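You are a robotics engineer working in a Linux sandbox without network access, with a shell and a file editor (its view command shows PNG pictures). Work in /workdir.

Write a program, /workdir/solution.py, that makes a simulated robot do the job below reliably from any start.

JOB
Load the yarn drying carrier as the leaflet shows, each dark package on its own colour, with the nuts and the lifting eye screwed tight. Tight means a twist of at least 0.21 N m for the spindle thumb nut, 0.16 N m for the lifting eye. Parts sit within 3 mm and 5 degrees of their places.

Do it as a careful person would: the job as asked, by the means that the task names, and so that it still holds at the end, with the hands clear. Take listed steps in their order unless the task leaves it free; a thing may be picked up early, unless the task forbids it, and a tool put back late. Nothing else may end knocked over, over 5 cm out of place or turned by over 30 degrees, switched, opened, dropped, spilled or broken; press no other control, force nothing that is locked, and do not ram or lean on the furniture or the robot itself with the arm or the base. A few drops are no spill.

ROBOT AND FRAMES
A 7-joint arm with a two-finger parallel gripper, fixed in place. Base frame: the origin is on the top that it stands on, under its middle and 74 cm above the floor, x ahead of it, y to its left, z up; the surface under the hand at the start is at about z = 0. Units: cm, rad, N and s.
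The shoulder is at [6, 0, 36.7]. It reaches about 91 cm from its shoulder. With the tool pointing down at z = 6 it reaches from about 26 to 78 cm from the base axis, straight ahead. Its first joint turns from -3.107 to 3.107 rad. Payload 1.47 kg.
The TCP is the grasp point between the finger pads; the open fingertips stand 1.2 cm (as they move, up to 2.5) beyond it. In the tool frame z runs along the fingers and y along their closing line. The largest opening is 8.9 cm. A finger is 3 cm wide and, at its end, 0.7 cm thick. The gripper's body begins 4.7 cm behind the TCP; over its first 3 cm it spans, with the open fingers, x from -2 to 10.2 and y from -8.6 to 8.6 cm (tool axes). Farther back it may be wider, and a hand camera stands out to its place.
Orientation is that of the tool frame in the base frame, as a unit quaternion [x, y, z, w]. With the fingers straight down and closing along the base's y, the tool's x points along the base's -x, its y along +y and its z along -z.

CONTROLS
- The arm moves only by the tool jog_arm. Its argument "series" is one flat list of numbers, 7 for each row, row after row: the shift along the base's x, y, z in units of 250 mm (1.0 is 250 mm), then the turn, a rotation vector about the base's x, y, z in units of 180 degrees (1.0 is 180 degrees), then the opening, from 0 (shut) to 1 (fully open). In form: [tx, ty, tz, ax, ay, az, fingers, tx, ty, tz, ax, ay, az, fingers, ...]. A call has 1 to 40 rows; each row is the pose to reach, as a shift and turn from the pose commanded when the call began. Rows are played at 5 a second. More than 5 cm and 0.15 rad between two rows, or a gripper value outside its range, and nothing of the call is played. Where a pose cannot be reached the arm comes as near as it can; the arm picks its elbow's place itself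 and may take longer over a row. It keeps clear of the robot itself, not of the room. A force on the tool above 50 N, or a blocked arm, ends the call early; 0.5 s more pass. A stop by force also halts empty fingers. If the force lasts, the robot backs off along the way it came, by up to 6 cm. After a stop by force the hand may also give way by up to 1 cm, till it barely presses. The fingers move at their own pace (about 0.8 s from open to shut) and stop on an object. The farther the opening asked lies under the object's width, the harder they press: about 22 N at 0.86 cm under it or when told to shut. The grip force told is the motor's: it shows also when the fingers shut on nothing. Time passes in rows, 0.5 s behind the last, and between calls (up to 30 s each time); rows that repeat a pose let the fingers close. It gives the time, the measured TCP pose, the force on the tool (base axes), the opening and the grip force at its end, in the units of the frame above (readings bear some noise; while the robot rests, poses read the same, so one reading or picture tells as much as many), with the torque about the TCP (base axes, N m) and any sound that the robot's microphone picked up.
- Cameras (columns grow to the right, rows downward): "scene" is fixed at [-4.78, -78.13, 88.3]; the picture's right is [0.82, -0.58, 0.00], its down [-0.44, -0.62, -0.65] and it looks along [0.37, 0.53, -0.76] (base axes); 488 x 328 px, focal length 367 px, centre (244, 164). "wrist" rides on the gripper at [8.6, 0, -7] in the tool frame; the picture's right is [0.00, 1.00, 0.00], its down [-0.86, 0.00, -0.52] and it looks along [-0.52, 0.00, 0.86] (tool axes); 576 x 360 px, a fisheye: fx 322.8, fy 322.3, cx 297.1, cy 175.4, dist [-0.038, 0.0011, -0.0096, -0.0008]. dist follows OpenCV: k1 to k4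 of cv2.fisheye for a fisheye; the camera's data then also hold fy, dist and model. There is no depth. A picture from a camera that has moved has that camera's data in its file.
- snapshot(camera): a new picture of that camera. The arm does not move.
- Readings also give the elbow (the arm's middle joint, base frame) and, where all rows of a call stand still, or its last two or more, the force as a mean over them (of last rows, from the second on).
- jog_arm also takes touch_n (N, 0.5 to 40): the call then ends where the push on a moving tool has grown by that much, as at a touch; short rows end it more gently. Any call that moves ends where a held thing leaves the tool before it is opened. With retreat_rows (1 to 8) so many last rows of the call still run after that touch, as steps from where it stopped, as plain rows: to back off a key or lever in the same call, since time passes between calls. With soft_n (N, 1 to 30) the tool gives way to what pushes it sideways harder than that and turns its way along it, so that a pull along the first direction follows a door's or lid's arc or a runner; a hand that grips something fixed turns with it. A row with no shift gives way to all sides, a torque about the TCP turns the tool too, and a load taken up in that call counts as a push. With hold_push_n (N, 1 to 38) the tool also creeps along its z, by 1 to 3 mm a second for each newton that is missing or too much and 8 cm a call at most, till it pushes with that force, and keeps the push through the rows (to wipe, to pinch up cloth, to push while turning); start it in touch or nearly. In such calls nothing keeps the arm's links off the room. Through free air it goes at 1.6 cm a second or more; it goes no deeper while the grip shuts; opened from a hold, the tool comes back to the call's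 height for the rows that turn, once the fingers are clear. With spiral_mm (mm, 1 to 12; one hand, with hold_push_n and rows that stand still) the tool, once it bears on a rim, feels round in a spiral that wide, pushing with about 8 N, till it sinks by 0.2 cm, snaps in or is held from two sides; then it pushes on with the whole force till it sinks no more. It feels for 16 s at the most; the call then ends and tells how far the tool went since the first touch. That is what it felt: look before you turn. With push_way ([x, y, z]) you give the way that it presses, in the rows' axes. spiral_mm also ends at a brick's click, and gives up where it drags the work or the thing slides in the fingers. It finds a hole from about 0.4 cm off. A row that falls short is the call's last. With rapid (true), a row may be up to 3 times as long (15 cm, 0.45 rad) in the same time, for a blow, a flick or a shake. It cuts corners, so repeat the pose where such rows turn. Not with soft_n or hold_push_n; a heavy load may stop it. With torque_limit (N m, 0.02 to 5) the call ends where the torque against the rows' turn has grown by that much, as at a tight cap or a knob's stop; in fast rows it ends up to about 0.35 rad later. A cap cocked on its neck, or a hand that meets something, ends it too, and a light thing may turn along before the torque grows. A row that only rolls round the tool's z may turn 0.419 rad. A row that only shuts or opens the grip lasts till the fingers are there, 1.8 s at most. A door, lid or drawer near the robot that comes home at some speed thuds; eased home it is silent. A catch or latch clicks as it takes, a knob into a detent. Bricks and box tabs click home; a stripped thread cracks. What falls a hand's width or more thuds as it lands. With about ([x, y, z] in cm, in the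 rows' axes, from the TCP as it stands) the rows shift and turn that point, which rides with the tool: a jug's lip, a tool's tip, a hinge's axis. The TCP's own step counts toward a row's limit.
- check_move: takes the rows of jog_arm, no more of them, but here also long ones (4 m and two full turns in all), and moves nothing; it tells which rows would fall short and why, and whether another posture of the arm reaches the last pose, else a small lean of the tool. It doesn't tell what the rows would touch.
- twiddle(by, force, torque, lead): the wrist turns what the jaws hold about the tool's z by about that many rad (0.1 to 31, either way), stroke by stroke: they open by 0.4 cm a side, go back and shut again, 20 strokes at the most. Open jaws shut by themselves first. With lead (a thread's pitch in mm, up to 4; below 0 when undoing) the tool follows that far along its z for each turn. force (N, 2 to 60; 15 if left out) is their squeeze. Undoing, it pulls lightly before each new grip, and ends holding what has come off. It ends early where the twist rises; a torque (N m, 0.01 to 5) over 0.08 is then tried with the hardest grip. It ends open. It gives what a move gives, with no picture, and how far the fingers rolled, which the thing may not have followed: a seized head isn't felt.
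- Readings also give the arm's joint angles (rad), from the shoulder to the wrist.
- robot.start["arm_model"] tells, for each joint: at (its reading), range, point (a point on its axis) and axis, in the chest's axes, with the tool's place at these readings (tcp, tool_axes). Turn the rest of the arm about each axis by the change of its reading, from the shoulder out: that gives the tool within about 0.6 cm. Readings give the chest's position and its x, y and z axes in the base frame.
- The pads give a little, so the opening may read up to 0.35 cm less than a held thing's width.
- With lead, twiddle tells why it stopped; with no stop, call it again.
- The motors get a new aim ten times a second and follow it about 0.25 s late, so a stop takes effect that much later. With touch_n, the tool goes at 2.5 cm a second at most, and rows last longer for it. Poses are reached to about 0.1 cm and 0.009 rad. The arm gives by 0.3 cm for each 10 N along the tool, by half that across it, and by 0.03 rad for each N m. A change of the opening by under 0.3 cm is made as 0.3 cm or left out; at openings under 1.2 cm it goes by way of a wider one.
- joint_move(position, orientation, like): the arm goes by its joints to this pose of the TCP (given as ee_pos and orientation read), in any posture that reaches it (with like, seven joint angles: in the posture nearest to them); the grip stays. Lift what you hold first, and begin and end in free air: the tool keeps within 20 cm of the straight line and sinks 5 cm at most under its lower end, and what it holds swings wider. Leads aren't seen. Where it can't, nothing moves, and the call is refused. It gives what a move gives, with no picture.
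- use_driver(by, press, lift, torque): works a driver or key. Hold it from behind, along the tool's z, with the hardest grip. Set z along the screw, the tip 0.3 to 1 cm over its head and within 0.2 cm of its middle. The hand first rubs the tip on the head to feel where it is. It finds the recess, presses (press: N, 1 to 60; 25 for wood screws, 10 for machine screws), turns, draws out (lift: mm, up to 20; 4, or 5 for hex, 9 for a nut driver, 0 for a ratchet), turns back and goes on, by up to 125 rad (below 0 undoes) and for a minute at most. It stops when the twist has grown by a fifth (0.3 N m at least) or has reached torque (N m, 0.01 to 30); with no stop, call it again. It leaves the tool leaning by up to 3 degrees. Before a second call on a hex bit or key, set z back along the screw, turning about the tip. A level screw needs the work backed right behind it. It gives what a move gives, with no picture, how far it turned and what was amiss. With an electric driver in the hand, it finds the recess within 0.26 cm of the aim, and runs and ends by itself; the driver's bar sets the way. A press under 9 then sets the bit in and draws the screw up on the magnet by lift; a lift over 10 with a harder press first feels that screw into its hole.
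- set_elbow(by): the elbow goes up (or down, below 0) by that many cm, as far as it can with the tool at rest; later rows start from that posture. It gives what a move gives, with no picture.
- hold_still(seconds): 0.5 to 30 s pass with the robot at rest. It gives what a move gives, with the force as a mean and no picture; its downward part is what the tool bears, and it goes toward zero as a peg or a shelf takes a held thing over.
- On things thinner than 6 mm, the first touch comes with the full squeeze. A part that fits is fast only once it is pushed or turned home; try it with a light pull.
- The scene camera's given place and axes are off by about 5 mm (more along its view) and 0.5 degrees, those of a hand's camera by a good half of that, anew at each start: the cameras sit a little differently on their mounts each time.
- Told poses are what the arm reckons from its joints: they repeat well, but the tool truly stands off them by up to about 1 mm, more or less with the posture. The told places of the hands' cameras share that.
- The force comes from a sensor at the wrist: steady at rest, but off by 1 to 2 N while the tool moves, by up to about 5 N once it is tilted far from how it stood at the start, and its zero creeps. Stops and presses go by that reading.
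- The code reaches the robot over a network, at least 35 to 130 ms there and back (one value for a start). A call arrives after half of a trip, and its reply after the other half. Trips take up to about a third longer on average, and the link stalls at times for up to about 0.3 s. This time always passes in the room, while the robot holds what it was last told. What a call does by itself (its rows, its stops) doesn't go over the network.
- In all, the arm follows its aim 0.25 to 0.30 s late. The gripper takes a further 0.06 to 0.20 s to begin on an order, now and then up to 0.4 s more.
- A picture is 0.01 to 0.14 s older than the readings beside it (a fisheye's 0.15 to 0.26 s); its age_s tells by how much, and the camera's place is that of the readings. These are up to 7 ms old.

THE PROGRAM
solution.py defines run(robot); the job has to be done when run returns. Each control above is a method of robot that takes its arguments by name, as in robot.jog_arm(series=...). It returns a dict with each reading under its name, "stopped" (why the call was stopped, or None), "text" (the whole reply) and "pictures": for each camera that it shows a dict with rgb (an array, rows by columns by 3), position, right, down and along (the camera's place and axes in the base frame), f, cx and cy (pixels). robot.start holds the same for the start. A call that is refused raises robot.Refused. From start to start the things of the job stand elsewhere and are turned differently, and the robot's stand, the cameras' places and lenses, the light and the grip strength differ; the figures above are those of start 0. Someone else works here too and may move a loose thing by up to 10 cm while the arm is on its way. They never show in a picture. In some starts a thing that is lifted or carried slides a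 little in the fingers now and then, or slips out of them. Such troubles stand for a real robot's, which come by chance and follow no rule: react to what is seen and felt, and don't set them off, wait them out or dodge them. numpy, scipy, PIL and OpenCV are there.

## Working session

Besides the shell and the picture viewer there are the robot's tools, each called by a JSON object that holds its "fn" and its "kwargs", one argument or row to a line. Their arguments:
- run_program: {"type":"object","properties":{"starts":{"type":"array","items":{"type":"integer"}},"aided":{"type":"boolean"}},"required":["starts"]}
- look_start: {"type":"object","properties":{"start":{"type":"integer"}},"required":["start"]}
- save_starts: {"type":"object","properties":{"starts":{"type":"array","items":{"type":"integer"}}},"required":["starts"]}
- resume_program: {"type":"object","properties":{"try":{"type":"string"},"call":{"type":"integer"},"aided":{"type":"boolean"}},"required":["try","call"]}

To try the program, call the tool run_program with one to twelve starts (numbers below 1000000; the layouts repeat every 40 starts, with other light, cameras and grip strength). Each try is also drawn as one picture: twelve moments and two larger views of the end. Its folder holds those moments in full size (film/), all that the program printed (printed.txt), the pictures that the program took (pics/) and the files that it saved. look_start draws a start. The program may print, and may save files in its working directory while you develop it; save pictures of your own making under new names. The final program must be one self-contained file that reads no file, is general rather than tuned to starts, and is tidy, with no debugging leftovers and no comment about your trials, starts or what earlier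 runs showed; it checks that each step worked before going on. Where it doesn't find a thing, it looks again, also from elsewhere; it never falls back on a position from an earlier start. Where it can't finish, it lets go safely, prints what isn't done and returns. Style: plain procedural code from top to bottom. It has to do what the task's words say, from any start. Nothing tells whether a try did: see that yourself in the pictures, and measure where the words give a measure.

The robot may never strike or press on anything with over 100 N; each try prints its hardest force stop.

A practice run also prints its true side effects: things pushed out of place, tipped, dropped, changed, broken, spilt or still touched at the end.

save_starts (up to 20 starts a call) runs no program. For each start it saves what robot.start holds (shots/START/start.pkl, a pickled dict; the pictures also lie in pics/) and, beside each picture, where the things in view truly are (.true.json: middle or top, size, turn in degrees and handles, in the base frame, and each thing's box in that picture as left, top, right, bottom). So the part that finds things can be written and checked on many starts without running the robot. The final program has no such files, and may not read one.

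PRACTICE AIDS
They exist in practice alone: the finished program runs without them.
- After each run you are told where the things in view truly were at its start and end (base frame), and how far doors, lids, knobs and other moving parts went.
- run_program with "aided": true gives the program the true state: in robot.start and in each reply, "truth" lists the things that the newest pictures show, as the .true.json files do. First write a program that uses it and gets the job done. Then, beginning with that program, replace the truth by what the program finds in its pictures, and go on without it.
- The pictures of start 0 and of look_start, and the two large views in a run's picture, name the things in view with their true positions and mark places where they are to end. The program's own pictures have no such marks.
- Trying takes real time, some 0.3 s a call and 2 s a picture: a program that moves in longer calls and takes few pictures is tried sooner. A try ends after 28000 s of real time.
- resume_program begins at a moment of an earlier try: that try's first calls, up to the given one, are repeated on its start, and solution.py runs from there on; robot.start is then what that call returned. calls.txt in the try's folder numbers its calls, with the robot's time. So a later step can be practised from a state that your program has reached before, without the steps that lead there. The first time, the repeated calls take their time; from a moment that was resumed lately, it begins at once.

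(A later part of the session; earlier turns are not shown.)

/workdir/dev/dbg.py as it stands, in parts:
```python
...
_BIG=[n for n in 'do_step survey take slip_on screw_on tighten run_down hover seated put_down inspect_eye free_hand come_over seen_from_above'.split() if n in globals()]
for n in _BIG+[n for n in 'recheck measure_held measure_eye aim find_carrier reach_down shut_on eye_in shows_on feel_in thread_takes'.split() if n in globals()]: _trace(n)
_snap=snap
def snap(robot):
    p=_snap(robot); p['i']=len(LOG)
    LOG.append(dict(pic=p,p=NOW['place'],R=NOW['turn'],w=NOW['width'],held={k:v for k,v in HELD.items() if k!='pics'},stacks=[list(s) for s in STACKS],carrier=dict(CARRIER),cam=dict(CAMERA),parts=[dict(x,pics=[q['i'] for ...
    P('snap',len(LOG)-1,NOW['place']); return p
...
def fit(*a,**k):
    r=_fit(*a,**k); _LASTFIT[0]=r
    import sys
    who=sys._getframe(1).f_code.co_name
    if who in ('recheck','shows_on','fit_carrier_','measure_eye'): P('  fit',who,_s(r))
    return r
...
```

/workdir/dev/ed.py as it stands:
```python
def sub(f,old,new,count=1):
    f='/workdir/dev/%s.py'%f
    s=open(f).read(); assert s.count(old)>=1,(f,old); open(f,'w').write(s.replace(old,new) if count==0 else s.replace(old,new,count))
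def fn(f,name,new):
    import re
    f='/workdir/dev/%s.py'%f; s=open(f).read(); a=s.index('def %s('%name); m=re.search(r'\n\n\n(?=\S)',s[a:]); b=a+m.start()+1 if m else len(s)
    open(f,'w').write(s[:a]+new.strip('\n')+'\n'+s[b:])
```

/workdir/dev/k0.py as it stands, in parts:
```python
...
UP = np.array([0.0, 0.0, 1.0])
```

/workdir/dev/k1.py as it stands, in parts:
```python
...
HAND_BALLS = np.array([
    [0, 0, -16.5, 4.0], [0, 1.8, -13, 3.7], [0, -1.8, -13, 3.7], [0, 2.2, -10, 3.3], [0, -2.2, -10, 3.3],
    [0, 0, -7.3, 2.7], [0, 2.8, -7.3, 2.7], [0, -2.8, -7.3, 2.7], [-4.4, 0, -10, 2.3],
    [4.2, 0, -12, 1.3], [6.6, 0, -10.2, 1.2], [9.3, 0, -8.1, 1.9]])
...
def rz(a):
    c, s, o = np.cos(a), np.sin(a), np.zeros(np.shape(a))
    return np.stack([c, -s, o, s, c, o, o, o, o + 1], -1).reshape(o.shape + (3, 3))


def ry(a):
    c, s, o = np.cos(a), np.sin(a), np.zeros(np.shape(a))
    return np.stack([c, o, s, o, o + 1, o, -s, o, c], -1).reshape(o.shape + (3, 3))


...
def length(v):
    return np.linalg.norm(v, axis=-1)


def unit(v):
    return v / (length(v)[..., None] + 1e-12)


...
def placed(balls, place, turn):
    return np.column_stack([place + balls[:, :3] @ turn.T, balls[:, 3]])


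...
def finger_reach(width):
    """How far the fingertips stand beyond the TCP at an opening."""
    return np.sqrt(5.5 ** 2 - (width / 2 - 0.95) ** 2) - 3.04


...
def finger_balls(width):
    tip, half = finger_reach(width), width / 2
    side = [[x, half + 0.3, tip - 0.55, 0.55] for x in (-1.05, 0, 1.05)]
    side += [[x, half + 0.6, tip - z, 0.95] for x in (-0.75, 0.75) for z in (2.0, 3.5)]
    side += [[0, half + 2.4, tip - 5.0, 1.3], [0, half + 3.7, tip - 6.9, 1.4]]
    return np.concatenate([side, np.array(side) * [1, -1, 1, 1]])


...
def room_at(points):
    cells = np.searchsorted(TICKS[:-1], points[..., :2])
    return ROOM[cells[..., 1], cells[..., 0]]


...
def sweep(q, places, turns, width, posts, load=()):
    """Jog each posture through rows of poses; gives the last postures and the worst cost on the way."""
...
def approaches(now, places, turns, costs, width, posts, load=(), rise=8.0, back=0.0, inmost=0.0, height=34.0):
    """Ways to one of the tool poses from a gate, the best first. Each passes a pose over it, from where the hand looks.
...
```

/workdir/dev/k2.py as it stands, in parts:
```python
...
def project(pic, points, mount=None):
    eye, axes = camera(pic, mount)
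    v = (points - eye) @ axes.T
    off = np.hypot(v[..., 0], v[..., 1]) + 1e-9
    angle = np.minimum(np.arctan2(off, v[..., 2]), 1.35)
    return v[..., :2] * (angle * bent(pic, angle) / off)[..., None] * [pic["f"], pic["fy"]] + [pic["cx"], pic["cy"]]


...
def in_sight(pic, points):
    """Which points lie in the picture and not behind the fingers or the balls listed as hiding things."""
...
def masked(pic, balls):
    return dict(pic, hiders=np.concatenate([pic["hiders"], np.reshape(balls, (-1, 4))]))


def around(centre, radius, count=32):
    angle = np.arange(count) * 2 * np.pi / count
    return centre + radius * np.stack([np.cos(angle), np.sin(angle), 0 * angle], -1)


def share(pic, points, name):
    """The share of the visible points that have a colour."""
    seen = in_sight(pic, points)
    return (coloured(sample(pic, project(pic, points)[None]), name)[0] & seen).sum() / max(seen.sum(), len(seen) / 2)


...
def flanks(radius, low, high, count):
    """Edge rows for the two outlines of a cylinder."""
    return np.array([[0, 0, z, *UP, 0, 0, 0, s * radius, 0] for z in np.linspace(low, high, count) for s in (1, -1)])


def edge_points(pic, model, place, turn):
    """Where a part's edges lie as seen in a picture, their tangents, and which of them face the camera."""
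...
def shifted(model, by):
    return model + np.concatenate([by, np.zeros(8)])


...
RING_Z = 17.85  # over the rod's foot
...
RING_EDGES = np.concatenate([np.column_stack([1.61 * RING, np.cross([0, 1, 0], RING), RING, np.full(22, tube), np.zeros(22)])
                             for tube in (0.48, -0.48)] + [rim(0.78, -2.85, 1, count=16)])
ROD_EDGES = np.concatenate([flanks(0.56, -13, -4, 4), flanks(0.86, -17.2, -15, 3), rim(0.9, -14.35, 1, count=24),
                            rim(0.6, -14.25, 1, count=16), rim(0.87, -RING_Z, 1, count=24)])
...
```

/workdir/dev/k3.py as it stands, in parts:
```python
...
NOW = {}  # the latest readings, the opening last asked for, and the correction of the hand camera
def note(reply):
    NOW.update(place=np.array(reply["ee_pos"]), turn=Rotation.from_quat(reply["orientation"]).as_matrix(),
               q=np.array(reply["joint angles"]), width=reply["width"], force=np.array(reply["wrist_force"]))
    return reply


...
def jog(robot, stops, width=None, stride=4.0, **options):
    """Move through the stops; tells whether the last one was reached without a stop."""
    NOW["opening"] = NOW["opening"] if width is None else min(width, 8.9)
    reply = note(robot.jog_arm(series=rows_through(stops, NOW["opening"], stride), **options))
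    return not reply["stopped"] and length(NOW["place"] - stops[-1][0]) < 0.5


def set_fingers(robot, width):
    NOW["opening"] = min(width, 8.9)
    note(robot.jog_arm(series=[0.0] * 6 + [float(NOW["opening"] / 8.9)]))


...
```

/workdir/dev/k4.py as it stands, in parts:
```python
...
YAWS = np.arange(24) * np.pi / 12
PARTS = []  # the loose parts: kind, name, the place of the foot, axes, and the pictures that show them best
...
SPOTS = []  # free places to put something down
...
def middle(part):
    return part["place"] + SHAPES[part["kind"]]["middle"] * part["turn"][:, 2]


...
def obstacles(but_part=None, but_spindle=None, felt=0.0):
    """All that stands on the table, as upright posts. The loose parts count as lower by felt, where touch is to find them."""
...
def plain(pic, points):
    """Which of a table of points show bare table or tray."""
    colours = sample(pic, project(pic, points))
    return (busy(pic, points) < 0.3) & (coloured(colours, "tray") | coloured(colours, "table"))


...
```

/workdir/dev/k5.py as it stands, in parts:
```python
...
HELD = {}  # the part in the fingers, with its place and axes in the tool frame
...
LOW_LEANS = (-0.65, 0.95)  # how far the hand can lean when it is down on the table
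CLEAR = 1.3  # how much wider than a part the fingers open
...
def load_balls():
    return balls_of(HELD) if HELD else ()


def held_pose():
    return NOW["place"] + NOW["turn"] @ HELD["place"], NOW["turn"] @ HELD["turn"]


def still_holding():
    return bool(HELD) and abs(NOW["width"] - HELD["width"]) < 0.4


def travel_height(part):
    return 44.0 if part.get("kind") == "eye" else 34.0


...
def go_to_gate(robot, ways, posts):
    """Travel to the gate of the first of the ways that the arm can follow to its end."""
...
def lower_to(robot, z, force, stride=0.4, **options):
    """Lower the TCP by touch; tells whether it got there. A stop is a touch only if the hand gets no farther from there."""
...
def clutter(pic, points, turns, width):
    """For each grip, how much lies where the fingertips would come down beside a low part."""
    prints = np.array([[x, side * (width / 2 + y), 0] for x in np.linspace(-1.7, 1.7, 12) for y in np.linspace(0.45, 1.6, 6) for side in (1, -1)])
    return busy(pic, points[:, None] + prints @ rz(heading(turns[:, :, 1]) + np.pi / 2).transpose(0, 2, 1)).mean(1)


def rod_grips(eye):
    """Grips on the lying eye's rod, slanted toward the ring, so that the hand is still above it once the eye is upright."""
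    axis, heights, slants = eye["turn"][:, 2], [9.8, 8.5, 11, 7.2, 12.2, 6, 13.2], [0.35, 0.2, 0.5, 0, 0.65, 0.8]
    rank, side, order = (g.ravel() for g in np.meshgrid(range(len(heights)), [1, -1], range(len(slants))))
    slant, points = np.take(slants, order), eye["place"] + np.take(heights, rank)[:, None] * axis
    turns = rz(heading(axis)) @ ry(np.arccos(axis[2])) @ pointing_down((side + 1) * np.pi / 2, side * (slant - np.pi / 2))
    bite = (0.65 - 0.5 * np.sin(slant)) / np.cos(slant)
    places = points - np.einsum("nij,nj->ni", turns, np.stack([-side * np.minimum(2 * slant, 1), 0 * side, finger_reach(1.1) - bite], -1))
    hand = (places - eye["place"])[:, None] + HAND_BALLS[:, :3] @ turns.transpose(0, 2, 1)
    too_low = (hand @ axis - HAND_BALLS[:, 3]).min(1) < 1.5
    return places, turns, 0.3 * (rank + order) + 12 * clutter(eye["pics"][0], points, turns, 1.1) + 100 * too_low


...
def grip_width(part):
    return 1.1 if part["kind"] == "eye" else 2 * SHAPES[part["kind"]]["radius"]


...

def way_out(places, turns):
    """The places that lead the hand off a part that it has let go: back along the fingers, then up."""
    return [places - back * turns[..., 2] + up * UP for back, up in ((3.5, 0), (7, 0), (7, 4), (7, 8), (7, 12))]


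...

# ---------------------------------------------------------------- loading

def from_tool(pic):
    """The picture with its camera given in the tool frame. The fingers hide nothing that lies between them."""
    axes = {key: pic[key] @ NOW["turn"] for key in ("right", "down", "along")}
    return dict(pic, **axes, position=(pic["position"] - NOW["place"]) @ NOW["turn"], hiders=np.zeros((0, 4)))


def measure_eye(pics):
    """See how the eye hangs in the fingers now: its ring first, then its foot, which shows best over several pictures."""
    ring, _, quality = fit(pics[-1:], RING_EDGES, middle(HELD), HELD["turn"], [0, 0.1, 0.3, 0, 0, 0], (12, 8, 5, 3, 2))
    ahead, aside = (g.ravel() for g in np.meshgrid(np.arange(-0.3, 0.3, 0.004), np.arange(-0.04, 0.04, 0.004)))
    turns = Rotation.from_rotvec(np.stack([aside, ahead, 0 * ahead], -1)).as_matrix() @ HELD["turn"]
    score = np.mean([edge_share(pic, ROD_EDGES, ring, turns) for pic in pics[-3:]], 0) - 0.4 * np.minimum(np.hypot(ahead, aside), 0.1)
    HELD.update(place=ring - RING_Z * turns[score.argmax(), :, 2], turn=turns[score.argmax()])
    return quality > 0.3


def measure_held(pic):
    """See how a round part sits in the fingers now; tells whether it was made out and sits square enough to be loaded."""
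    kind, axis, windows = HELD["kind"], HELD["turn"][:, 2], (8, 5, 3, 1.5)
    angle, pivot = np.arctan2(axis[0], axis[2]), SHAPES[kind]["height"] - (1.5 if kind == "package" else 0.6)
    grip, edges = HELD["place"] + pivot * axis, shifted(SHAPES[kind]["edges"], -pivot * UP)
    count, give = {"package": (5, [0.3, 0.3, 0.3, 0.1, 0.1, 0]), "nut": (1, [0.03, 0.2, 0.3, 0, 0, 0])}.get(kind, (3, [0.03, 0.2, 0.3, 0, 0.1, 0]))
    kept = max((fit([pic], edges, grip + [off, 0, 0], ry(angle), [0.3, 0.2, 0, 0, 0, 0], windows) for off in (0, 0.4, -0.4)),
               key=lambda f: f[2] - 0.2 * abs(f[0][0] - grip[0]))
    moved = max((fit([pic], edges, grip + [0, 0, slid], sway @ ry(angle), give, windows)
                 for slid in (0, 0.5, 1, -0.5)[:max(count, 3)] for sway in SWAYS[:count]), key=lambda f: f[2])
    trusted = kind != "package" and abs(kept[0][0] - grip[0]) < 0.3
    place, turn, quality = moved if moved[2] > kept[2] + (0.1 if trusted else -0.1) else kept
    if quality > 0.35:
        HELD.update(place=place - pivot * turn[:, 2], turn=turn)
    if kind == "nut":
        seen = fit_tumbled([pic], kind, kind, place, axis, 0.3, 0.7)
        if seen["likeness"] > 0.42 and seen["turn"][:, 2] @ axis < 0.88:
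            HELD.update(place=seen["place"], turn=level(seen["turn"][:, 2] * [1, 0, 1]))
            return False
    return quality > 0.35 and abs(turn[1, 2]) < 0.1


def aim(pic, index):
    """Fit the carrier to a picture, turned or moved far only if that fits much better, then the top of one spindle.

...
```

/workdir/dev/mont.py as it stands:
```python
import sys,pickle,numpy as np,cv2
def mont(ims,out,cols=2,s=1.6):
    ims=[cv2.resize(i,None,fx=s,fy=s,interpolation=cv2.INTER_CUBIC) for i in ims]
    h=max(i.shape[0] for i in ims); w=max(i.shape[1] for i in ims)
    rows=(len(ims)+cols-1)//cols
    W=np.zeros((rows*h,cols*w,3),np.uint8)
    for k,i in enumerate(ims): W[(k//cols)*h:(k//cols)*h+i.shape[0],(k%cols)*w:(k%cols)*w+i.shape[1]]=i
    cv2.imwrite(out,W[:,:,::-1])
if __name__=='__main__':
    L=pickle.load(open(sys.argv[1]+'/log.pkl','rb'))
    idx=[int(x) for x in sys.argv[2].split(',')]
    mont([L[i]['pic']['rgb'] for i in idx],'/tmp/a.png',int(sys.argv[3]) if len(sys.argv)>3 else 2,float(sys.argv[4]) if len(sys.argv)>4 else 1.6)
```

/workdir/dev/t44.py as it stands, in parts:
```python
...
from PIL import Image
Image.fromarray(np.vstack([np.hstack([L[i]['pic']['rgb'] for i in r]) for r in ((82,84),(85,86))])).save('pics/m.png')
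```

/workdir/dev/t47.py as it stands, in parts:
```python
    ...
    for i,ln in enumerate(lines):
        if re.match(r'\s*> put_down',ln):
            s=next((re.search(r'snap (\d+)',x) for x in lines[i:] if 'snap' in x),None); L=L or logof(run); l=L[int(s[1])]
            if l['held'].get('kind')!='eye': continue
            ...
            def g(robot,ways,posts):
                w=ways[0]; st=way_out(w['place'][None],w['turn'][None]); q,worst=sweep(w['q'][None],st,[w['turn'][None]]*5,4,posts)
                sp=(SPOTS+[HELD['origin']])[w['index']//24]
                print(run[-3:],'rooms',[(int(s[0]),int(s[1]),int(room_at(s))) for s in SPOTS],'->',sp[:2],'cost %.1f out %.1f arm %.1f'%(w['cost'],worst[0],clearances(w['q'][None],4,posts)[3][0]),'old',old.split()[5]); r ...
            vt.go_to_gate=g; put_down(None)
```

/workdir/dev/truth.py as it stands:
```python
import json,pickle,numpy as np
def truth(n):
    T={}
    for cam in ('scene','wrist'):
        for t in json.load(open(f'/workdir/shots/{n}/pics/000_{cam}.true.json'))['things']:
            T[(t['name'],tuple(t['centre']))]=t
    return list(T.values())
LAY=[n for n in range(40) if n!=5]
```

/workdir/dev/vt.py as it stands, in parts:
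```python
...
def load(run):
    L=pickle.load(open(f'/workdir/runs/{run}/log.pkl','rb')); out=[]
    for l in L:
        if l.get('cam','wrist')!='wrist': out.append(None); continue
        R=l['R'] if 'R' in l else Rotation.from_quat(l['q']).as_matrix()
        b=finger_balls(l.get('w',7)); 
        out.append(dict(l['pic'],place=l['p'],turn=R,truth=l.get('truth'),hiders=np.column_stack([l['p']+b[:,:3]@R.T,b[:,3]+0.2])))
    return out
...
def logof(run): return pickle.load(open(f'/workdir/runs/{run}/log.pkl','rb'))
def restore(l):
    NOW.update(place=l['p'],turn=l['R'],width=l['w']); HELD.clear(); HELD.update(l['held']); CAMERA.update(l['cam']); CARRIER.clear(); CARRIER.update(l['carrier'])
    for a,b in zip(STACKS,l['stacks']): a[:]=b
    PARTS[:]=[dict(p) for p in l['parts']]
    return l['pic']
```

```bash
cd /workdir; sed -i "s/if 'snap' in x),None); L=L or logof(run); l=L\[int(s\[1\])\]/if 'snap' in x),None) or [0,0]; L=L or logof(run); l=L[int(s[1])]/" dev/t47.py; python3 dev/t47.py | tail -n +6; grep -A14 "> put_down" runs/037_start{80,91,93,94,96,98,101}/trace.txt | grep -E "eye_in|way " | cut -c10-130
```

```text
t86 rooms [(9, 48, 8), (18, 56, 5), (51, 41, 8), (9, 43, 11), (34, -14, 12), (0, 39, 4)] -> [ 9. 43.] cost 5.1 out 0.0 arm 17.7 old 1.5
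t88 rooms [(10, 41, 13), (28, 55, 18), (35, 47, 13), (10, 39, 12), (8, 48, 9), (4, 32, 6)] -> [10.5 41.5] cost 2.2 out 0.0 arm 11.1 old 0.5
100 rooms [(24, 31, 21), (7, 38, 13), (5, 29, 9), (34, -13, 15), (7, 38, 13), (23, -38, 13)] -> [24.  31.5] cost 1.1 out 1.8 arm 29.2 old 1.4
100 rooms [(23, 39, 22), (7, 36, 13), (8, 45, 9), (23, 39, 22), (59, 0, 4), (34, -13, 15)] -> [ 7. 36.] cost 3.7 out 0.0 arm 14.4 old 2.44
100 rooms [(24, 36, 21), (7, 44, 9), (9, 53, 3), (23, 39, 22), (8, 45, 9), (23, 39, 22)] -> [24.  36.5] cost 0.4 out 0.0 arm 25.5 old 0.3
102 rooms [(24, 43, 21), (9, 56, 1), (51, 48, 1), (7, 39, 12), (8, 48, 7), (7, 30, 8)] -> [ 7. 39.] cost 4.8 out 0.0 arm 14.4 old 2.4
t80 rooms [(51, 16, 6), (29, 16, 17), (60, 14, 6), (8, -39, 14), (8, -30, 10), (8, -48, 13)] -> [29.  16.5] cost 2.9 out 1.9 arm 36.5 old 3.2
t91 rooms [(26, 39, 21), (34, 46, 17), (9, 44, 10), (9, 36, 15), (9, 45, 9), (1, 40, 7)] -> [ 9. 36.] cost 3.3 out 0.0 arm 10.7 old 0.15
t91 rooms [(26, 39, 21), (8, 42, 10), (10, 28, 14), (25, 38, 22), (8, 42, 10), (35, -8, 13)] -> [10.5 28. ] cost 3.1 out 0.0 arm 12.3 old 1.4
t92 rooms [(46, 13, 20), (55, 35, 6), (36, 27, 18), (30, 20, 12), (37, 36, 12), (28, 30, 10)] -> [36.5 27. ] cost 1.6 out 0.0 arm 4.7 old 0.5
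t94 rooms [(37, 25, 18), (32, 17, 14), (44, 32, 16), (37, 25, 18), (32, 17, 14), (44, 32, 16)] -> [37.5 25.5] cost 1.1 out 0.0 arm 17.1 old 1.4
t95 rooms [(46, 36, 18), (51, 43, 10), (42, 45, 9), (38, 33, 14), (47, 36, 18), (30, 27, 13)] -> [38.  33.5] cost 4.2 out 0.2 arm 5.8 old 2.2
t96 rooms [(24, 32, 18), (7, 41, 11), (-1, 38, 5), (8, 41, 11), (27, 36, 17), (8, 32, 10)] -> [24.5 32.5] cost 1.3 out 1.5 arm 21.5 old 1.7
t98 rooms [(9, 28, 14), (6, 37, 11), (23, 42, 21), (8, 31, 14), (4, 40, 9), (34, -13, 10)] -> [ 9.  28.5] cost 2.1 out 0.0 arm 21.6 old 1.8
start80/trace.txt-   way 128 rank 0 cost 3.2 z[ 0.31 -0.95  0.  ] x[-0.  0.  1.] q[ 1.73  1.11 -0.46  1.92 -0.34  1.57  2
start80/trace.txt-   < eye_in  = {eye [28.9  16.58  0.37]}
start80/trace.txt-   way 109 rank 0 cost 0.5 z[-0. -0. -1.] x[ 0.92  0.39 -0.  ] q[ 0.76 -0.42 -0.16  2.87 -0.1   0.69  0
start91/trace.txt-    REFUSED joint_move [ 0.86  1.02  0.15  0.3  -0.09  2.13  0.1 ] [ 0.98  0.41  0.92  1.14 -0.09  2.56
start91/trace.txt-    REFUSED joint_move [ 0.86  1.02  0.15  0.3  -0.09  2.13  0.1 ] [ 0.92  0.72  0.54  0.72 -0.09  2.35
start91/trace.txt-    way 137 rank 0 cost 1.9 z[-0.88 -0.43 -0.2 ] x[-0.18 -0.09  0.98] q[ 0.62  1.51  0.82  1.13  0.01  
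start91/trace.txt-   way 127 rank 0 cost 1.4 z[-0.73 -0.66 -0.19] x[-0.14 -0.13  0.98] q[ 0.66  1.05  0.47  1.71  0.08  1
start91/trace.txt-   < eye_in  = {eye [11.   28.43 -0.35]}
start91/trace.txt-   way 117 rank 0 cost 0.4 z[-0.  0. -1.] x[ 0.72 -0.7  -0.  ] q[ 1.66 -0.39 -0.3   2.86 -0.18  0.66  2
start93/trace.txt-   way 124 rank 0 cost 3.3 z[ 0.79  0.21 -0.58] x[0.56 0.15 0.81] q[-2.08  0.97  0.67  2.11  0.7   0.6 
start93/trace.txt-   way 151 rank 0 cost 0.8 z[-0.  0. -1.] x[ 0.97 -0.26 -0.  ] q[-0.53  0.68 -0.43  2.19  0.73  0.41 -1
start94/trace.txt-   way 122 rank 0 cost 1.4 z[-0.92  0.18 -0.35] x[ 0.34 -0.07 -0.94] q[-0.14  1.22  0.67  1.39  0.04  1
start94/trace.txt-   < eye_in  = {eye [37.83 25.41 -0.18]}
start94/trace.txt-   way 127 rank 0 cost 0.6 z[ 0.  0. -1.] x[-0.01 -1.   -0.  ] q[-0.32  0.04  0.99  2.46 -0.06  0.66  2
start96/trace.txt-   way 136 rank 0 cost 1.7 z[-0.07 -0.94 -0.34] x[ 0.03  0.34 -0.94] q[ 1.38  1.15 -0.22  1.23 -0.12  1
start96/trace.txt-   < eye_in  = {eye [24.52 33.44  0.27]}
start96/trace.txt-   way 125 rank 0 cost 0.6 z[-0.  0. -1.] x[ 0.95 -0.31 -0.  ] q[ 2.08 -0.12 -1.02  2.54 -0.16  0.67  1
start98/trace.txt-   way 122 rank 0 cost 1.8 z[-0.87 -0.36 -0.35] x[-0.32 -0.13  0.94] q[ 0.88  0.75  0.09  2.03  0.49  1
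start98/trace.txt-   < eye_in  = {eye [ 8.92 28.52 -0.1 ]}
start98/trace.txt-   way 95 rank 0 cost 1.1 z[-0.  0. -1.] x[ 0.48 -0.88 -0.  ] q[ 1.38 -0.38  0.09  2.86  0.06  0.66  2.
```

```bash
cd /workdir; cat > dev/t48.py <<'EOF'
from vt import *
import vt,glob,re
from PIL import Image
ims=[]; cases=[]
for run in sorted(glob.glob('/workdir/runs/03[1237]_*')):
    if not os.path.exists(run+'/log.pkl'): continue
    lines=open(run+'/trace.txt').read().split('\n'); run=os.path.basename(run); L=None
    for i,ln in enumerate(lines):
        if re.match(r'\s*> put_down',ln):
            s=next((re.search(r'snap (\d+)',x) for x in lines[i:] if 'snap' in x),None)
            if not s: continue
            L=L or logof(run); l=L[int(s[1])]
            if l['held'].get('kind')!='eye' or abs(l['held']['turn'][2,2])>0.9: continue
            j=next(j for j in range(i,len(lines)) if '< inspect_eye' in lines[j] or '> do_step' in lines[j] or j==len(lines)-1)
            ok='> take' in lines[min(j+1,len(lines)-1)]
            cases.append((run,l,ok))
pickle.dump(cases,open('dev/rod.pkl','wb'))
for run,l,ok in cases:
    pic=from_tool(restore(l)); E=np.concatenate([ROD_EDGES,RING_EDGES])
    P,_,f=edge_points(pic,E,middle(HELD),HELD['turn']); uv=project(pic,P); im=pic['rgb'].copy()
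    for p in uv[f&in_sight(pic,P)]: cv2.circle(im,tuple(int(round(x)) for x in p),1,(255,0,255),-1)
    im=im[:,230:370].copy(); cv2.putText(im,run[-3:]+(' ok' if ok else ' FELL'),(2,20),0,0.5,(255,0,0),2); ims.append(im)
while len(ims)%10: ims.append(0*ims[0])
Image.fromarray(np.vstack([np.hstack(ims[i:i+10]) for i in range(0,len(ims),10)])).save('pics/m.png')
print([(r[-6:],ok) for r,l,ok in cases])
EOF
python3 dev/t48.py
```

```text
[('tart64', True), ('tart76', True), ('tart47', False), ('tart67', True), ('tart75', True), ('tart78', True), ('tart79', False), ('tart79', True), ('tart81', True), ('tart86', True), ('tart88', True), ('art100', False), ('art100', True), ('art102', True), ('tart80', True), ('tart91', True), ('tart91', True), ('tart92', True), ('tart94', True), ('tart95', False), ('tart96', True), ('tart98', True)]
```

View /workdir/pics/m.png

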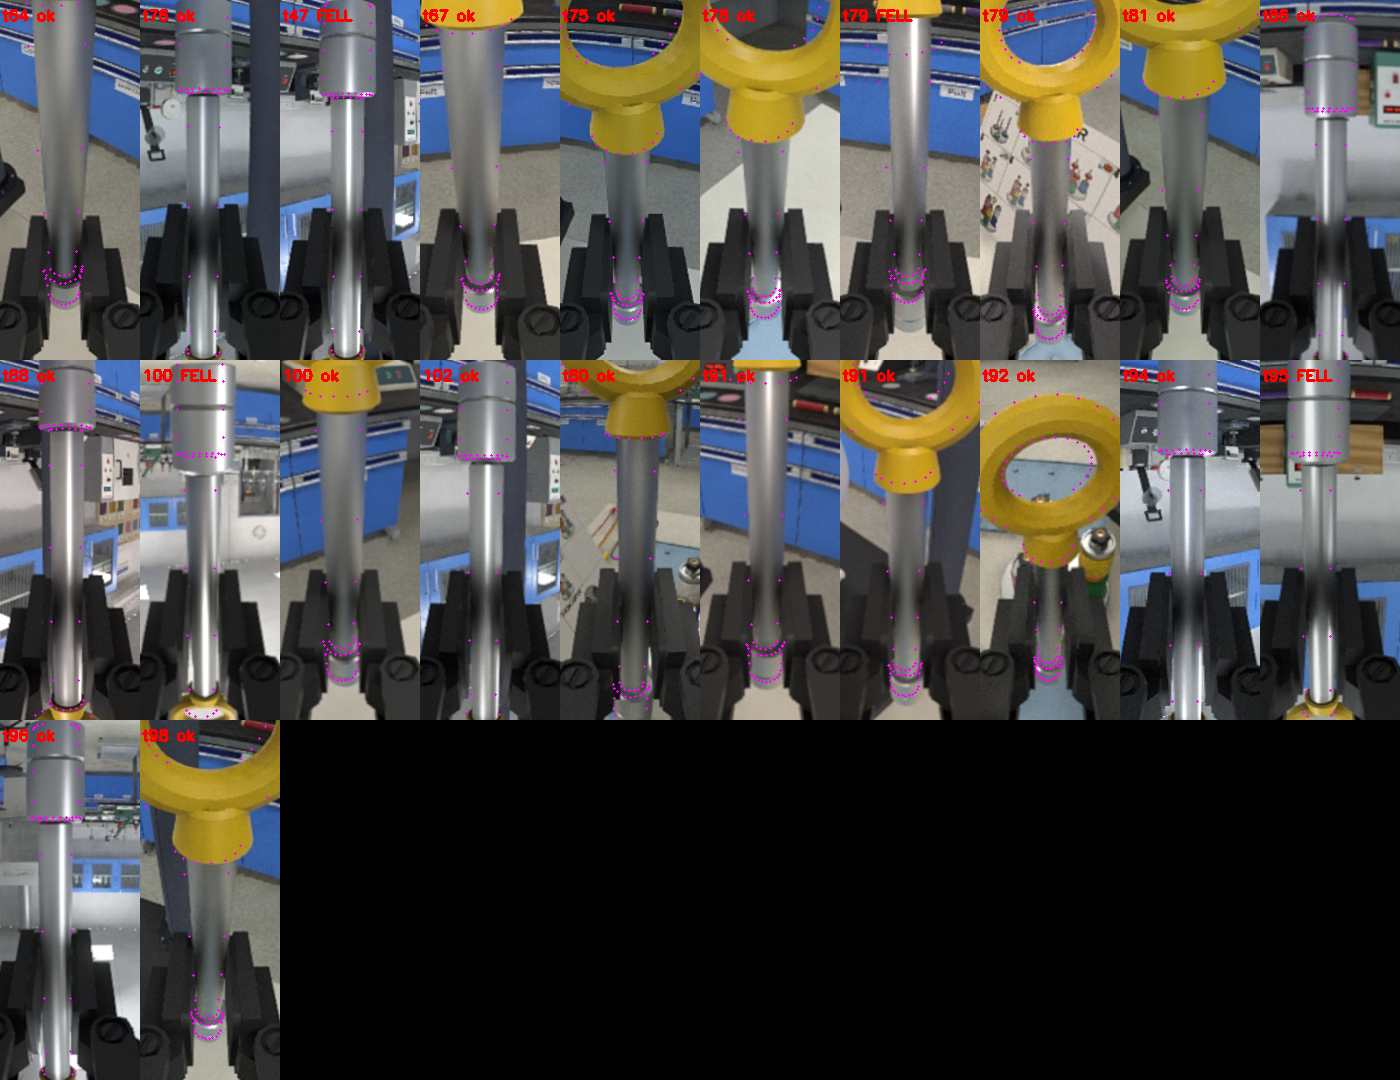

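```bash
cd /workdir; cat > dev/t49.py <<'EOF'
from vt import *
from PIL import Image
cases=pickle.load(open('dev/rod.pkl','rb')); ims=[]
def measure_rod(pic):
    axis = HELD["turn"][:, 2]
    height = (finger_reach(1.1) * UP - HELD["place"]) @ axis
    edges = shifted(np.concatenate([RING_EDGES, ROD_EDGES, flanks(RR, -13.5, -3.5, 14)]), (RING_Z - height) * UP)
    grip = HELD["place"] + height * axis
    tries = [(grip + slid * axis, ry(tilt) @ HELD["turn"]) for tilt in np.linspace(-0.24, 0.24, 13) for slid in (0, -0.5, 0.5)]
    fits = [fit([pic], edges, *pose, [0.15, 0.15, 0.15, 0.03, 0.03, 0.1], (6, 4, 3, 2)) for pose in tries]
    cost=lambda f: f[2] - 0.08 * length(f[0] - grip) - 0.3*length(f[1][:, 2] - axis)
    place, turn, quality = max(fits, key=cost)
    alt=max((f for f in fits if length(f[1][:,2]-turn[:,2])>0.04),key=cost)
    tl=lambda t:np.degrees(np.cross(axis,t[:,2]))
    print('q %.2f tilt'%quality,tl(turn).round(1)[[1,0,2]],'slide %.2f'%((place-grip)@axis),'deep %.2f'%((place-grip)@np.cross(axis,[0,1,0])),'| alt q %.2f tilt %.1f'%(alt[2],tl(alt[1])[1]))
    return edges,place,turn
RR=float(sys.argv[1])
for run,l,ok in cases:
    pic=from_tool(restore(l)); print(run[-3:],'ok  ' if ok else 'FELL',end=' ')
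    E,place,turn=measure_rod(pic)
    P,_,f=edge_points(pic,E,place,turn); uv=project(pic,P); im=pic['rgb'].copy()
    for p in uv[f&in_sight(pic,P)]: cv2.circle(im,tuple(int(round(x)) for x in p),1,(255,0,255),-1)
    im=im[:,230:370].copy(); cv2.putText(im,run[-3:]+(' ok' if ok else ' FELL'),(2,20),0,0.5,(255,0,0),2); ims.append(im)
while len(ims)%11: ims.append(0*ims[0])
Image.fromarray(np.vstack([np.hstack(ims[i:i+11]) for i in range(0,len(ims),11)])).save('pics/m.png')
EOF
time python3 dev/t49.py 0.56
```

```text
t64 ok   q 0.67 tilt [2.1 0.1 0.3] slide 0.01 deep -0.16 | alt q 0.56 tilt -3.9
t76 ok   q 0.65 tilt [-1.5  0.1 -0.3] slide 0.17 deep 0.21 | alt q 0.64 tilt 3.8
t47 FELL q 0.62 tilt [ 4.7  0.1 -0.3] slide 0.04 deep 0.23 | alt q 0.57 tilt 1.9
t67 ok   q 0.65 tilt [2.  0.2 0.5] slide -0.04 deep -0.11 | alt q 0.61 tilt -2.5
t75 ok   q 0.62 tilt [-0.6  0.2  0.5] slide 0.06 deep -0.15 | alt q 0.54 tilt -2.8
t78 ok   q 0.63 tilt [-0.   0.   0.1] slide 0.15 deep -0.23 | alt q 0.54 tilt 4.2
t79 FELL q 0.68 tilt [-13.   0.   0.] slide 0.05 deep -0.21 | alt q 0.64 tilt -9.4
t79 ok   q 0.64 tilt [-0.7  0.   0.2] slide 0.17 deep -0.21 | alt q 0.53 tilt -3.5
t81 ok   q 0.63 tilt [0.3 0.1 0.2] slide 0.22 deep -0.34 | alt q 0.56 tilt -3.1
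t86 ok   q 0.65 tilt [-0.1 -0.2  0.6] slide 0.32 deep 0.13 | alt q 0.66 tilt 6.9
t88 ok   q 0.71 tilt [ 6.8 -0.1  0.2] slide 0.09 deep 0.17 | alt q 0.68 tilt 0.9
100 FELL q 0.62 tilt [11.3  0.2 -0.7] slide 0.44 deep -0.00 | alt q 0.49 tilt -1.1
100 ok   q 0.59 tilt [-1.5 -0.1 -0.5] slide -0.48 deep -0.03 | alt q 0.58 tilt 4.4
102 ok   q 0.61 tilt [ 1.6  0.  -0.1] slide 0.21 deep 0.18 | alt q 0.59 tilt 10.2
t80 ok   q 0.65 tilt [ 0.2  0.  -0.3] slide 0.03 deep -0.18 | alt q 0.61 tilt 2.9
t91 ok   q 0.66 tilt [-4.5  0.   0.2] slide 0.09 deep 0.01 | alt q 0.58 tilt 0.1
t91 ok   q 0.61 tilt [-1.7  0.1  0.3] slide -0.30 deep -0.28 | alt q 0.47 tilt -4.5
t92 ok   q 0.60 tilt [-0.8  0.1  0.4] slide 0.11 deep -0.31 | alt q 0.48 tilt 1.5
t94 ok   q 0.67 tilt [ 9.  -0.1  0.2] slide 0.04 deep 0.16 | alt q 0.64 tilt 4.1
t95 FELL q 0.67 tilt [11.2 -0.1  0.2] slide 0.16 deep -0.18 | alt q 0.63 tilt 5.0
t96 ok   q 0.49 tilt [ 1.   0.4 -1. ] slide 0.12 deep 0.06 | alt q 0.49 tilt -1.2
t98 ok   q 0.61 tilt [-0.   0.   0.1] slide 0.06 deep -0.08 | alt q 0.56 tilt -2.9
real	0m18.087s
user	0m18.207s
sys	0m0.056s
```

View /workdir/pics/m.png

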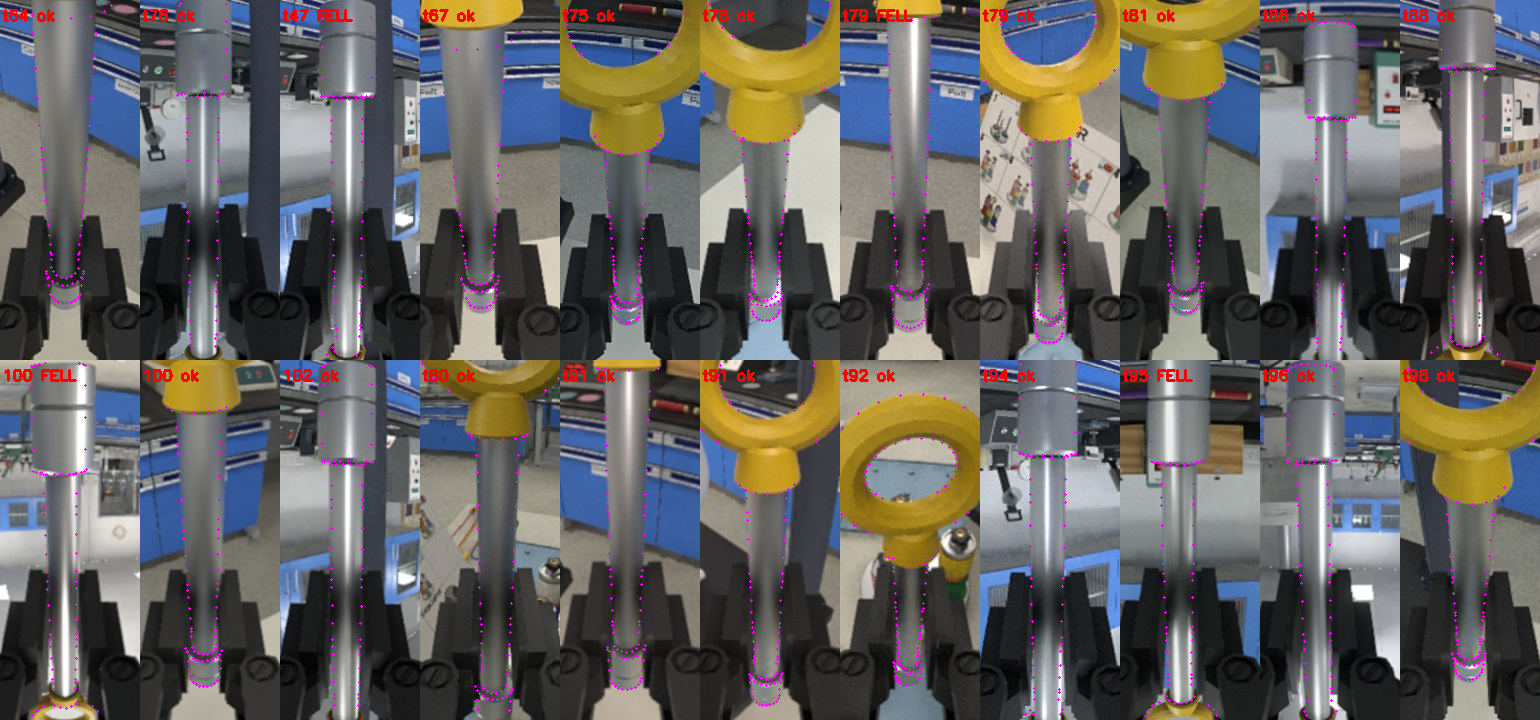

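```bash
cd /workdir; cat > dev/t50.py <<'EOF'
from vt import *
cases=pickle.load(open('dev/rod.pkl','rb'))
def measure_rod(pic):
    axis = HELD["turn"][:, 2]
    height = (finger_reach(1.1) * UP - HELD["place"]) @ axis
    edges = shifted(np.concatenate([RING_EDGES, ROD_EDGES, flanks(0.56, -13.5, -3.5, 14)]), (RING_Z - height) * UP)
    grip = HELD["place"] + height * axis
    tilts=np.arange(-8,9)*0.04
    fits = [max((fit([pic], edges, grip + slid * axis, ry(tilt) @ HELD["turn"], [0.15, 0.15, 0.15, G, G, 0.1], (6, 4, 3, 2)) for slid in (0,-0.5,0.5)),key=lambda f:f[2]-0.08*length(f[0]-grip)) for tilt in tilts]
    print(' '.join('%2d'%(100*f[2]) for f in fits))
G=float(sys.argv[1])
for run,l,ok in cases:
    pic=from_tool(restore(l)); print(run[-3:],'ok  ' if ok else 'FELL','R' if HELD['turn'][0,2]>0 else 'F',end=' ')
    measure_rod(pic)
EOF
python3 dev/t50.py 0.002 | sort -k3,3 -s
```

```text
t76 ok   F 39 42 43 44 44 47 54 61 65 62 65 64 56 59 56 55 48
t86 ok   F 43 46 48 48 50 52 50 57 61 60 54 60 57 55 56 52 46
t88 ok   F 42 37 47 50 51 55 55 63 66 64 64 70 70 61 54 52 49
102 ok   F 36 37 38 40 41 44 47 50 56 58 57 59 55 56 57 55 41
t94 ok   F 40 38 41 44 51 55 59 55 53 53 53 66 69 65 61 57 53
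t96 ok   F 44 43 45 45 45 40 41 37 38 44 48 46 48 47 46 47 48
t64 ok   R 35 34 34 36 37 40 50 53 54 64 55 46 38 35 38 39 33
t67 ok   R 31 32 41 30 36 38 46 57 53 59 53 48 44 45 39 40 37
t75 ok   R 46 42 39 41 39 39 47 53 55 47 50 40 39 35 39 43 37
t78 ok   R 29 34 38 36 41 37 48 49 63 55 53 48 41 39 38 37 37
t79 ok   R 42 41 37 42 43 42 48 53 56 47 46 43 38 38 37 38 38
t81 ok   R 35 37 33 31 41 41 47 52 59 54 46 44 43 39 37 34 30
100 ok   R 27 36 38 38 33 41 48 54 52 49 56 44 48 52 43 43 40
t80 ok   R 42 43 42 46 38 46 53 62 62 55 49 47 42 43 40 40 41
t91 ok   R 41 43 49 48 57 70 64 62 58 51 46 43 39 37 36 39 43
t91 ok   R 38 39 44 39 41 43 45 52 50 40 41 38 37 32 34 35 31
t92 ok   R 25 27 29 30 29 38 47 50 54 43 42 34 35 35 37 40 34
t98 ok   R 40 41 44 39 41 38 49 54 60 52 51 47 45 39 34 33 40
t47 FELL F 36 36 39 38 39 45 46 50 54 56 61 63 62 61 62 62 46
100 FELL F 44 46 47 45 51 51 48 47 47 48 43 43 49 57 50 43 41
t95 FELL F 45 43 46 51 55 55 53 57 57 58 65 61 65 65 62 53 57
t79 FELL R 64 70 65 59 62 55 45 45 42 38 44 39 38 30 29 32 31
```

```bash
cd /workdir/dev; cat > /tmp/p.py <<'EOF'
from ed import *
s=open('k5.py').read()
a=s.index('def way_out('); b=s.index('# ---------------------------------------------------------------- loading')
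s=s[:a]+'''def from_tool(pic):
    """The picture with its camera given in the tool frame. The fingers hide nothing that lies between them."""
    axes = {key: pic[key] @ NOW["turn"] for key in ("right", "down", "along")}
    return dict(pic, **axes, position=(pic["position"] - NOW["place"]) @ NOW["turn"], hiders=np.zeros((0, 4)))


def rod_has_turned(pic):
    """See whether the eye has turned in a grip on its rod, and note it if so. That shows only with the ring on the camera's side."""
    axis = HELD["turn"][:, 2]
    if axis[0] < 0.5:
        return False
    height = (finger_reach(1.1) * UP - HELD["place"]) @ axis
    edges = shifted(np.concatenate([RING_EDGES, ROD_EDGES, flanks(0.56, -13.5, -3.5, 14)]), (RING_Z - height) * UP)
    fits = {step: max((fit([pic], edges, HELD["place"] + (height + slid) * axis, ry(0.04 * step) @ HELD["turn"],
                           [0.15, 0.15, 0.15, 0.002, 0.002, 0.1], (6, 4, 3, 2)) for slid in (0, -0.5, 0.5)), key=lambda f: f[2])
            for step in range(-10, 11)}
    place, turn, quality = max(fits.values(), key=lambda f: f[2])
    if quality < max(0.48, *(fits[step][2] for step in (-1, 0, 1))) + 0.07:
        return False
    HELD.update(place=place - height * turn[:, 2], turn=turn)
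    return True


def ways_down(spots, tilt, opening):
    """Ways to set the held part on one of the spots at a tilt, the best first.

    The hand needs room to draw back, and the tall eye room to topple along the fingers without leaving the table."""
    is_eye, posts = HELD["kind"] == "eye", obstacles()
    turn, hand = HELD["turn"].T @ ry(-tilt), np.concatenate([HAND_BALLS + [0, 0, 0, 1.4], finger_balls(HELD["width"])])
    height = max(grip_width(HELD) / 2 * abs(np.sin(tilt)), (hand[:, 3] - (hand[:, :3] - HELD["place"]) @ turn[2]).max() * (not is_eye))
    turns, feet = np.tile(rz(YAWS) @ turn, (len(spots), 1, 1)), np.repeat(spots, len(YAWS), 0)
    costs = np.repeat([0.4 * rank + 20 * (spot is HELD["origin"]) for rank, spot in enumerate(spots)], len(YAWS))
    if is_eye:
        fall = 12 * unit(turns[:, :, 2] * [1, 1, 0])
        costs += sum(0.3 * np.maximum(wanted - room_at(feet + way * fall), 0) for way, wanted in ((1, 7), (0, 15), (-1, 5)))
    ways = approaches(NOW["q"], feet + height * UP - turns @ HELD["place"], turns, costs, opening, posts, load_balls(),
                      height=travel_height(HELD))
    if not ways:
        return ways
    q, places, turns = (np.array([way[key] for way in ways]) for key in ("q", "place", "turn"))
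    out = [places - back * turns[:, :, 2] + up * UP for back, up in ((3.5, 0), (7, 0), (7, 4), (7, 8), (7, 12))]
    return [ways[i] for i in np.argsort([way["cost"] for way in ways] + sweep(q, out, [turns] * len(out), opening, posts)[1])]


def put_down(robot):
    """Set the held part on a free spot, as upright as the hand can turn it, and draw back; tells whether it was let go there.

    The tall eye is left to come to rest between the barely open fingers first."""
    is_eye, spots = HELD["kind"] == "eye", SPOTS + [HELD["origin"]]
    opening, lean = HELD["width"] + CLEAR + 1.5 * is_eye, np.arctan2(HELD["turn"][0, 2], -HELD["turn"][2, 2])
    tilt, second_looks = 0.0 if is_eye else lean - np.clip(lean, *LOW_LEANS), 3 * is_eye
    while spots and still_holding():
        way = go_to_gate(robot, ways_down(spots, tilt, opening), obstacles())
        if way is None:
            return False
        pic = masked(snap(robot), placed(load_balls(), NOW["place"], NOW["turn"]))
        if second_looks and rod_has_turned(from_tool(pic)):
            second_looks -= 1
            continue
        spot = spots.pop(way["index"] // len(YAWS))
        area = np.array([around(spot, radius) for radius in (0.7, 1.4, 2.1, 2.8)])
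        if (in_sight(pic, area) & ~plain(pic, area)).mean() > 0.15:
            continue
        if jog(robot, [(way["over"], way["turn"]), (way["place"] + 2.0 * UP, way["turn"])], stride=2.5):
            touched = not lower_to(robot, way["place"][2] - 1.2, 3, 0.2)
            if still_holding() and (not is_eye or (touched and length((NOW["place"] - way["place"])[:2]) < 0.6)):
                place, axes = held_pose()
                if abs(tilt) < 0.5:
                    place, axes = np.array([*place[:2], 0.5 * (share(pic, area[-1], "tray") > 0.4)]), np.eye(3)
                PARTS.append(dict(kind=HELD["kind"], name=HELD["name"], place=place, turn=axes, pics=[]))
                SPOTS[:] = [other for other in SPOTS if other is not spot]
                HELD.clear()
                if is_eye:
                    set_fingers(robot, NOW["width"] + 0.5)
                    note(robot.hold_still(seconds=2.0))
                set_fingers(robot, opening)
                jog(robot, [(NOW["place"] - 7 * NOW["turn"][:, 2], NOW["turn"])], stride=2.0)
                jog(robot, [(np.array([*NOW["place"][:2], 34.0]), NOW["turn"])])
                return True
        jog(robot, [(way[key], way["turn"]) for key in ("over", "gate")])
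    return False


'''+s[b:]
a=s.rindex('def from_tool('); b=s.index('def measure_eye(')
s=s[:a]+s[b:]
open('k5.py','w').write(s)
sub('k5','''    return places, turns, 0.3 * (rank + order) + 12 * clutter(eye["pics"][0], points, turns, 1.1) + 100 * too_low''',
'''    costs = 0.3 * (rank + order) + 2 * (turns[:, :, 0] @ axis < 0) + 12 * clutter(eye["pics"][0], points, turns, 1.1)
    return places, turns, costs + 100 * too_low''')
sub('k5','''so that the hand is still above it once the eye is upright."""''','''so that the hand is still above it once the eye is upright.

    Those with the camera on the ring's side come first."""''')
sub('dbg',"'recheck measure_held","'rod_has_turned recheck measure_held")
EOF
PYTHONPATH=. python3 /tmp/p.py; cd ..; cat > dev/t51.py <<'EOF'
from vt import *
for run,l,ok in pickle.load(open('dev/rod.pkl','rb')):
    pic=from_tool(restore(l)); a=HELD['turn'][:,2].copy(); t=time.time(); r=rod_has_turned(pic)
    if r: print(run,ok,r,np.degrees(np.cross(a,HELD['turn'][:,2])),'again',rod_has_turned(pic),'%.1f s'%(time.time()-t))
EOF
python3 dev/t51.py; sed -i "s/st=way_out(w\['place'\]\[None\],w\['turn'\]\[None\]);/st=[w['place'][None]-b*w['turn'][None,:,2]+u*UP for b,u in ((3.5,0),(7,0),(7,4),(7,8),(7,12))];/; s/'rooms',\[(int(s\[0\]),int(s\[1\]),int(room_at(s))) for s in SPOTS\],'->',sp\[:2\],/sp[:2],[int(room_at(sp+k*12*unit(w['turn'][:,2]*[1,1,0]))) for k in (1,0,-1)],/" dev/t47.py; python3 dev/t47.py; grep -A8 "> put_down" runs/037_start91/trace.txt | cut -c1-170 | head -12
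```

```text
033_start79 False True [  0.01 -15.84   0.03] again False 2.4 s
037_start91 True True [ 0.   -6.85  0.  ] again False 2.4 s
t75 [ 7.5 37.5] [2, 12, 19] cost 2.6 out 0.0 arm 11.3 old 1.1
t78 [ 7.5 39.5] [0, 11, 14] cost 4.7 out 0.0 arm 13.2 old 1.6
t79 [ 8.5 38. ] [3, 13, 17] cost 2.4 out 0.0 arm 14.4 old 1.0
t79 [34.5 -8.5] [12, 14, 13] cost 3.1 out 0.0 arm 32.6 old 3.3
t81 [ 8.  44.5] [5, 9, 9] cost 2.9 out 0.6 arm 9.2 old 1.0
t86 [ 34.5 -14. ] [9, 12, 13] cost 3.9 out 0.0 arm 30.5 old 1.5
t88 [10.5 41.5] [3, 13, 24] cost 2.1 out 0.0 arm 7.5 old 0.5
100 [ 34.5 -13.5] [12, 15, 13] cost 2.6 out 0.0 arm 32.7 old 1.4
100 [ 34.5 -13.5] [12, 15, 12] cost 3.2 out 0.0 arm 31.5 old 2.44
100 [24.  36.5] [18, 21, 15] cost 0.4 out 0.0 arm 25.5 old 0.3
102 [ 7. 39.] [2, 12, 17] cost 4.6 out 0.0 arm 9.3 old 2.4
t80 [29.  16.5] [10, 17, 14] cost 2.8 out 1.9 arm 36.5 old 3.2
t91 [ 9. 36.] [4, 15, 19] cost 3.2 out 0.0 arm 10.7 old 0.15
t91 [10.5 28. ] [8, 14, 19] cost 1.9 out 0.0 arm 17.0 old 1.4
t92 [36.5 27. ] [7, 18, 17] cost 1.6 out 0.0 arm 19.0 old 0.5
t94 [37.5 25.5] [7, 18, 20] cost 1.1 out 0.0 arm 17.1 old 1.4
t95 [38.  33.5] [4, 14, 20] cost 3.6 out 0.2 arm 5.8 old 2.2
t96 [24.5 32.5] [18, 18, 18] cost 1.3 out 1.5 arm 21.5 old 1.7
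t98 [ 9.  28.5] [8, 14, 19] cost 0.8 out 0.0 arm 21.6 old 1.8
   > put_down  t=1072
    REFUSED joint_move [ 0.86  1.02  0.15  0.3  -0.09  2.13  0.1 ] [ 0.98  0.41  0.92  1.14 -0.09  2.56 -0.76] it found no way there; nothing moved
    REFUSED joint_move [ 0.86  1.02  0.15  0.3  -0.09  2.13  0.1 ] [ 0.92  0.72  0.54  0.72 -0.09  2.35 -0.33] it found no way there; nothing moved
    way 137 rank 0 cost 1.9 z[-0.88 -0.43 -0.2 ] x[-0.18 -0.09  0.98] q[ 0.62  1.51  0.82  1.13  0.01  1.79 -2.3 ]
    snap 62 [11.23 44.8  43.98]
    #748 jog_arm touch_=3 p [11.29 44.86  7.  ] w 1.2 F [0.7, 0.5, 1.1] T [0.03, -0.07, -0.02] q7 -2.3 STOP row 15: the force on the tool changed by as much   
    #749 jog_arm touch_=3 p [11.29 44.86  7.  ] w 1.2 F [0.7, 0.2, 1.4] T [0.01, -0.03, -0.05] q7 -2.3 STOP row 3: the force on the tool changed by as much a  
   < put_down  = True
  < free_hand  = True
--
  > put_down  t=1253
   way 127 rank 0 cost 1.4 z[-0.73 -0.66 -0.19] x[-0.14 -0.13  0.98] q[ 0.66  1.05  0.47  1.71  0.08  1.76 -2.7 ]
```

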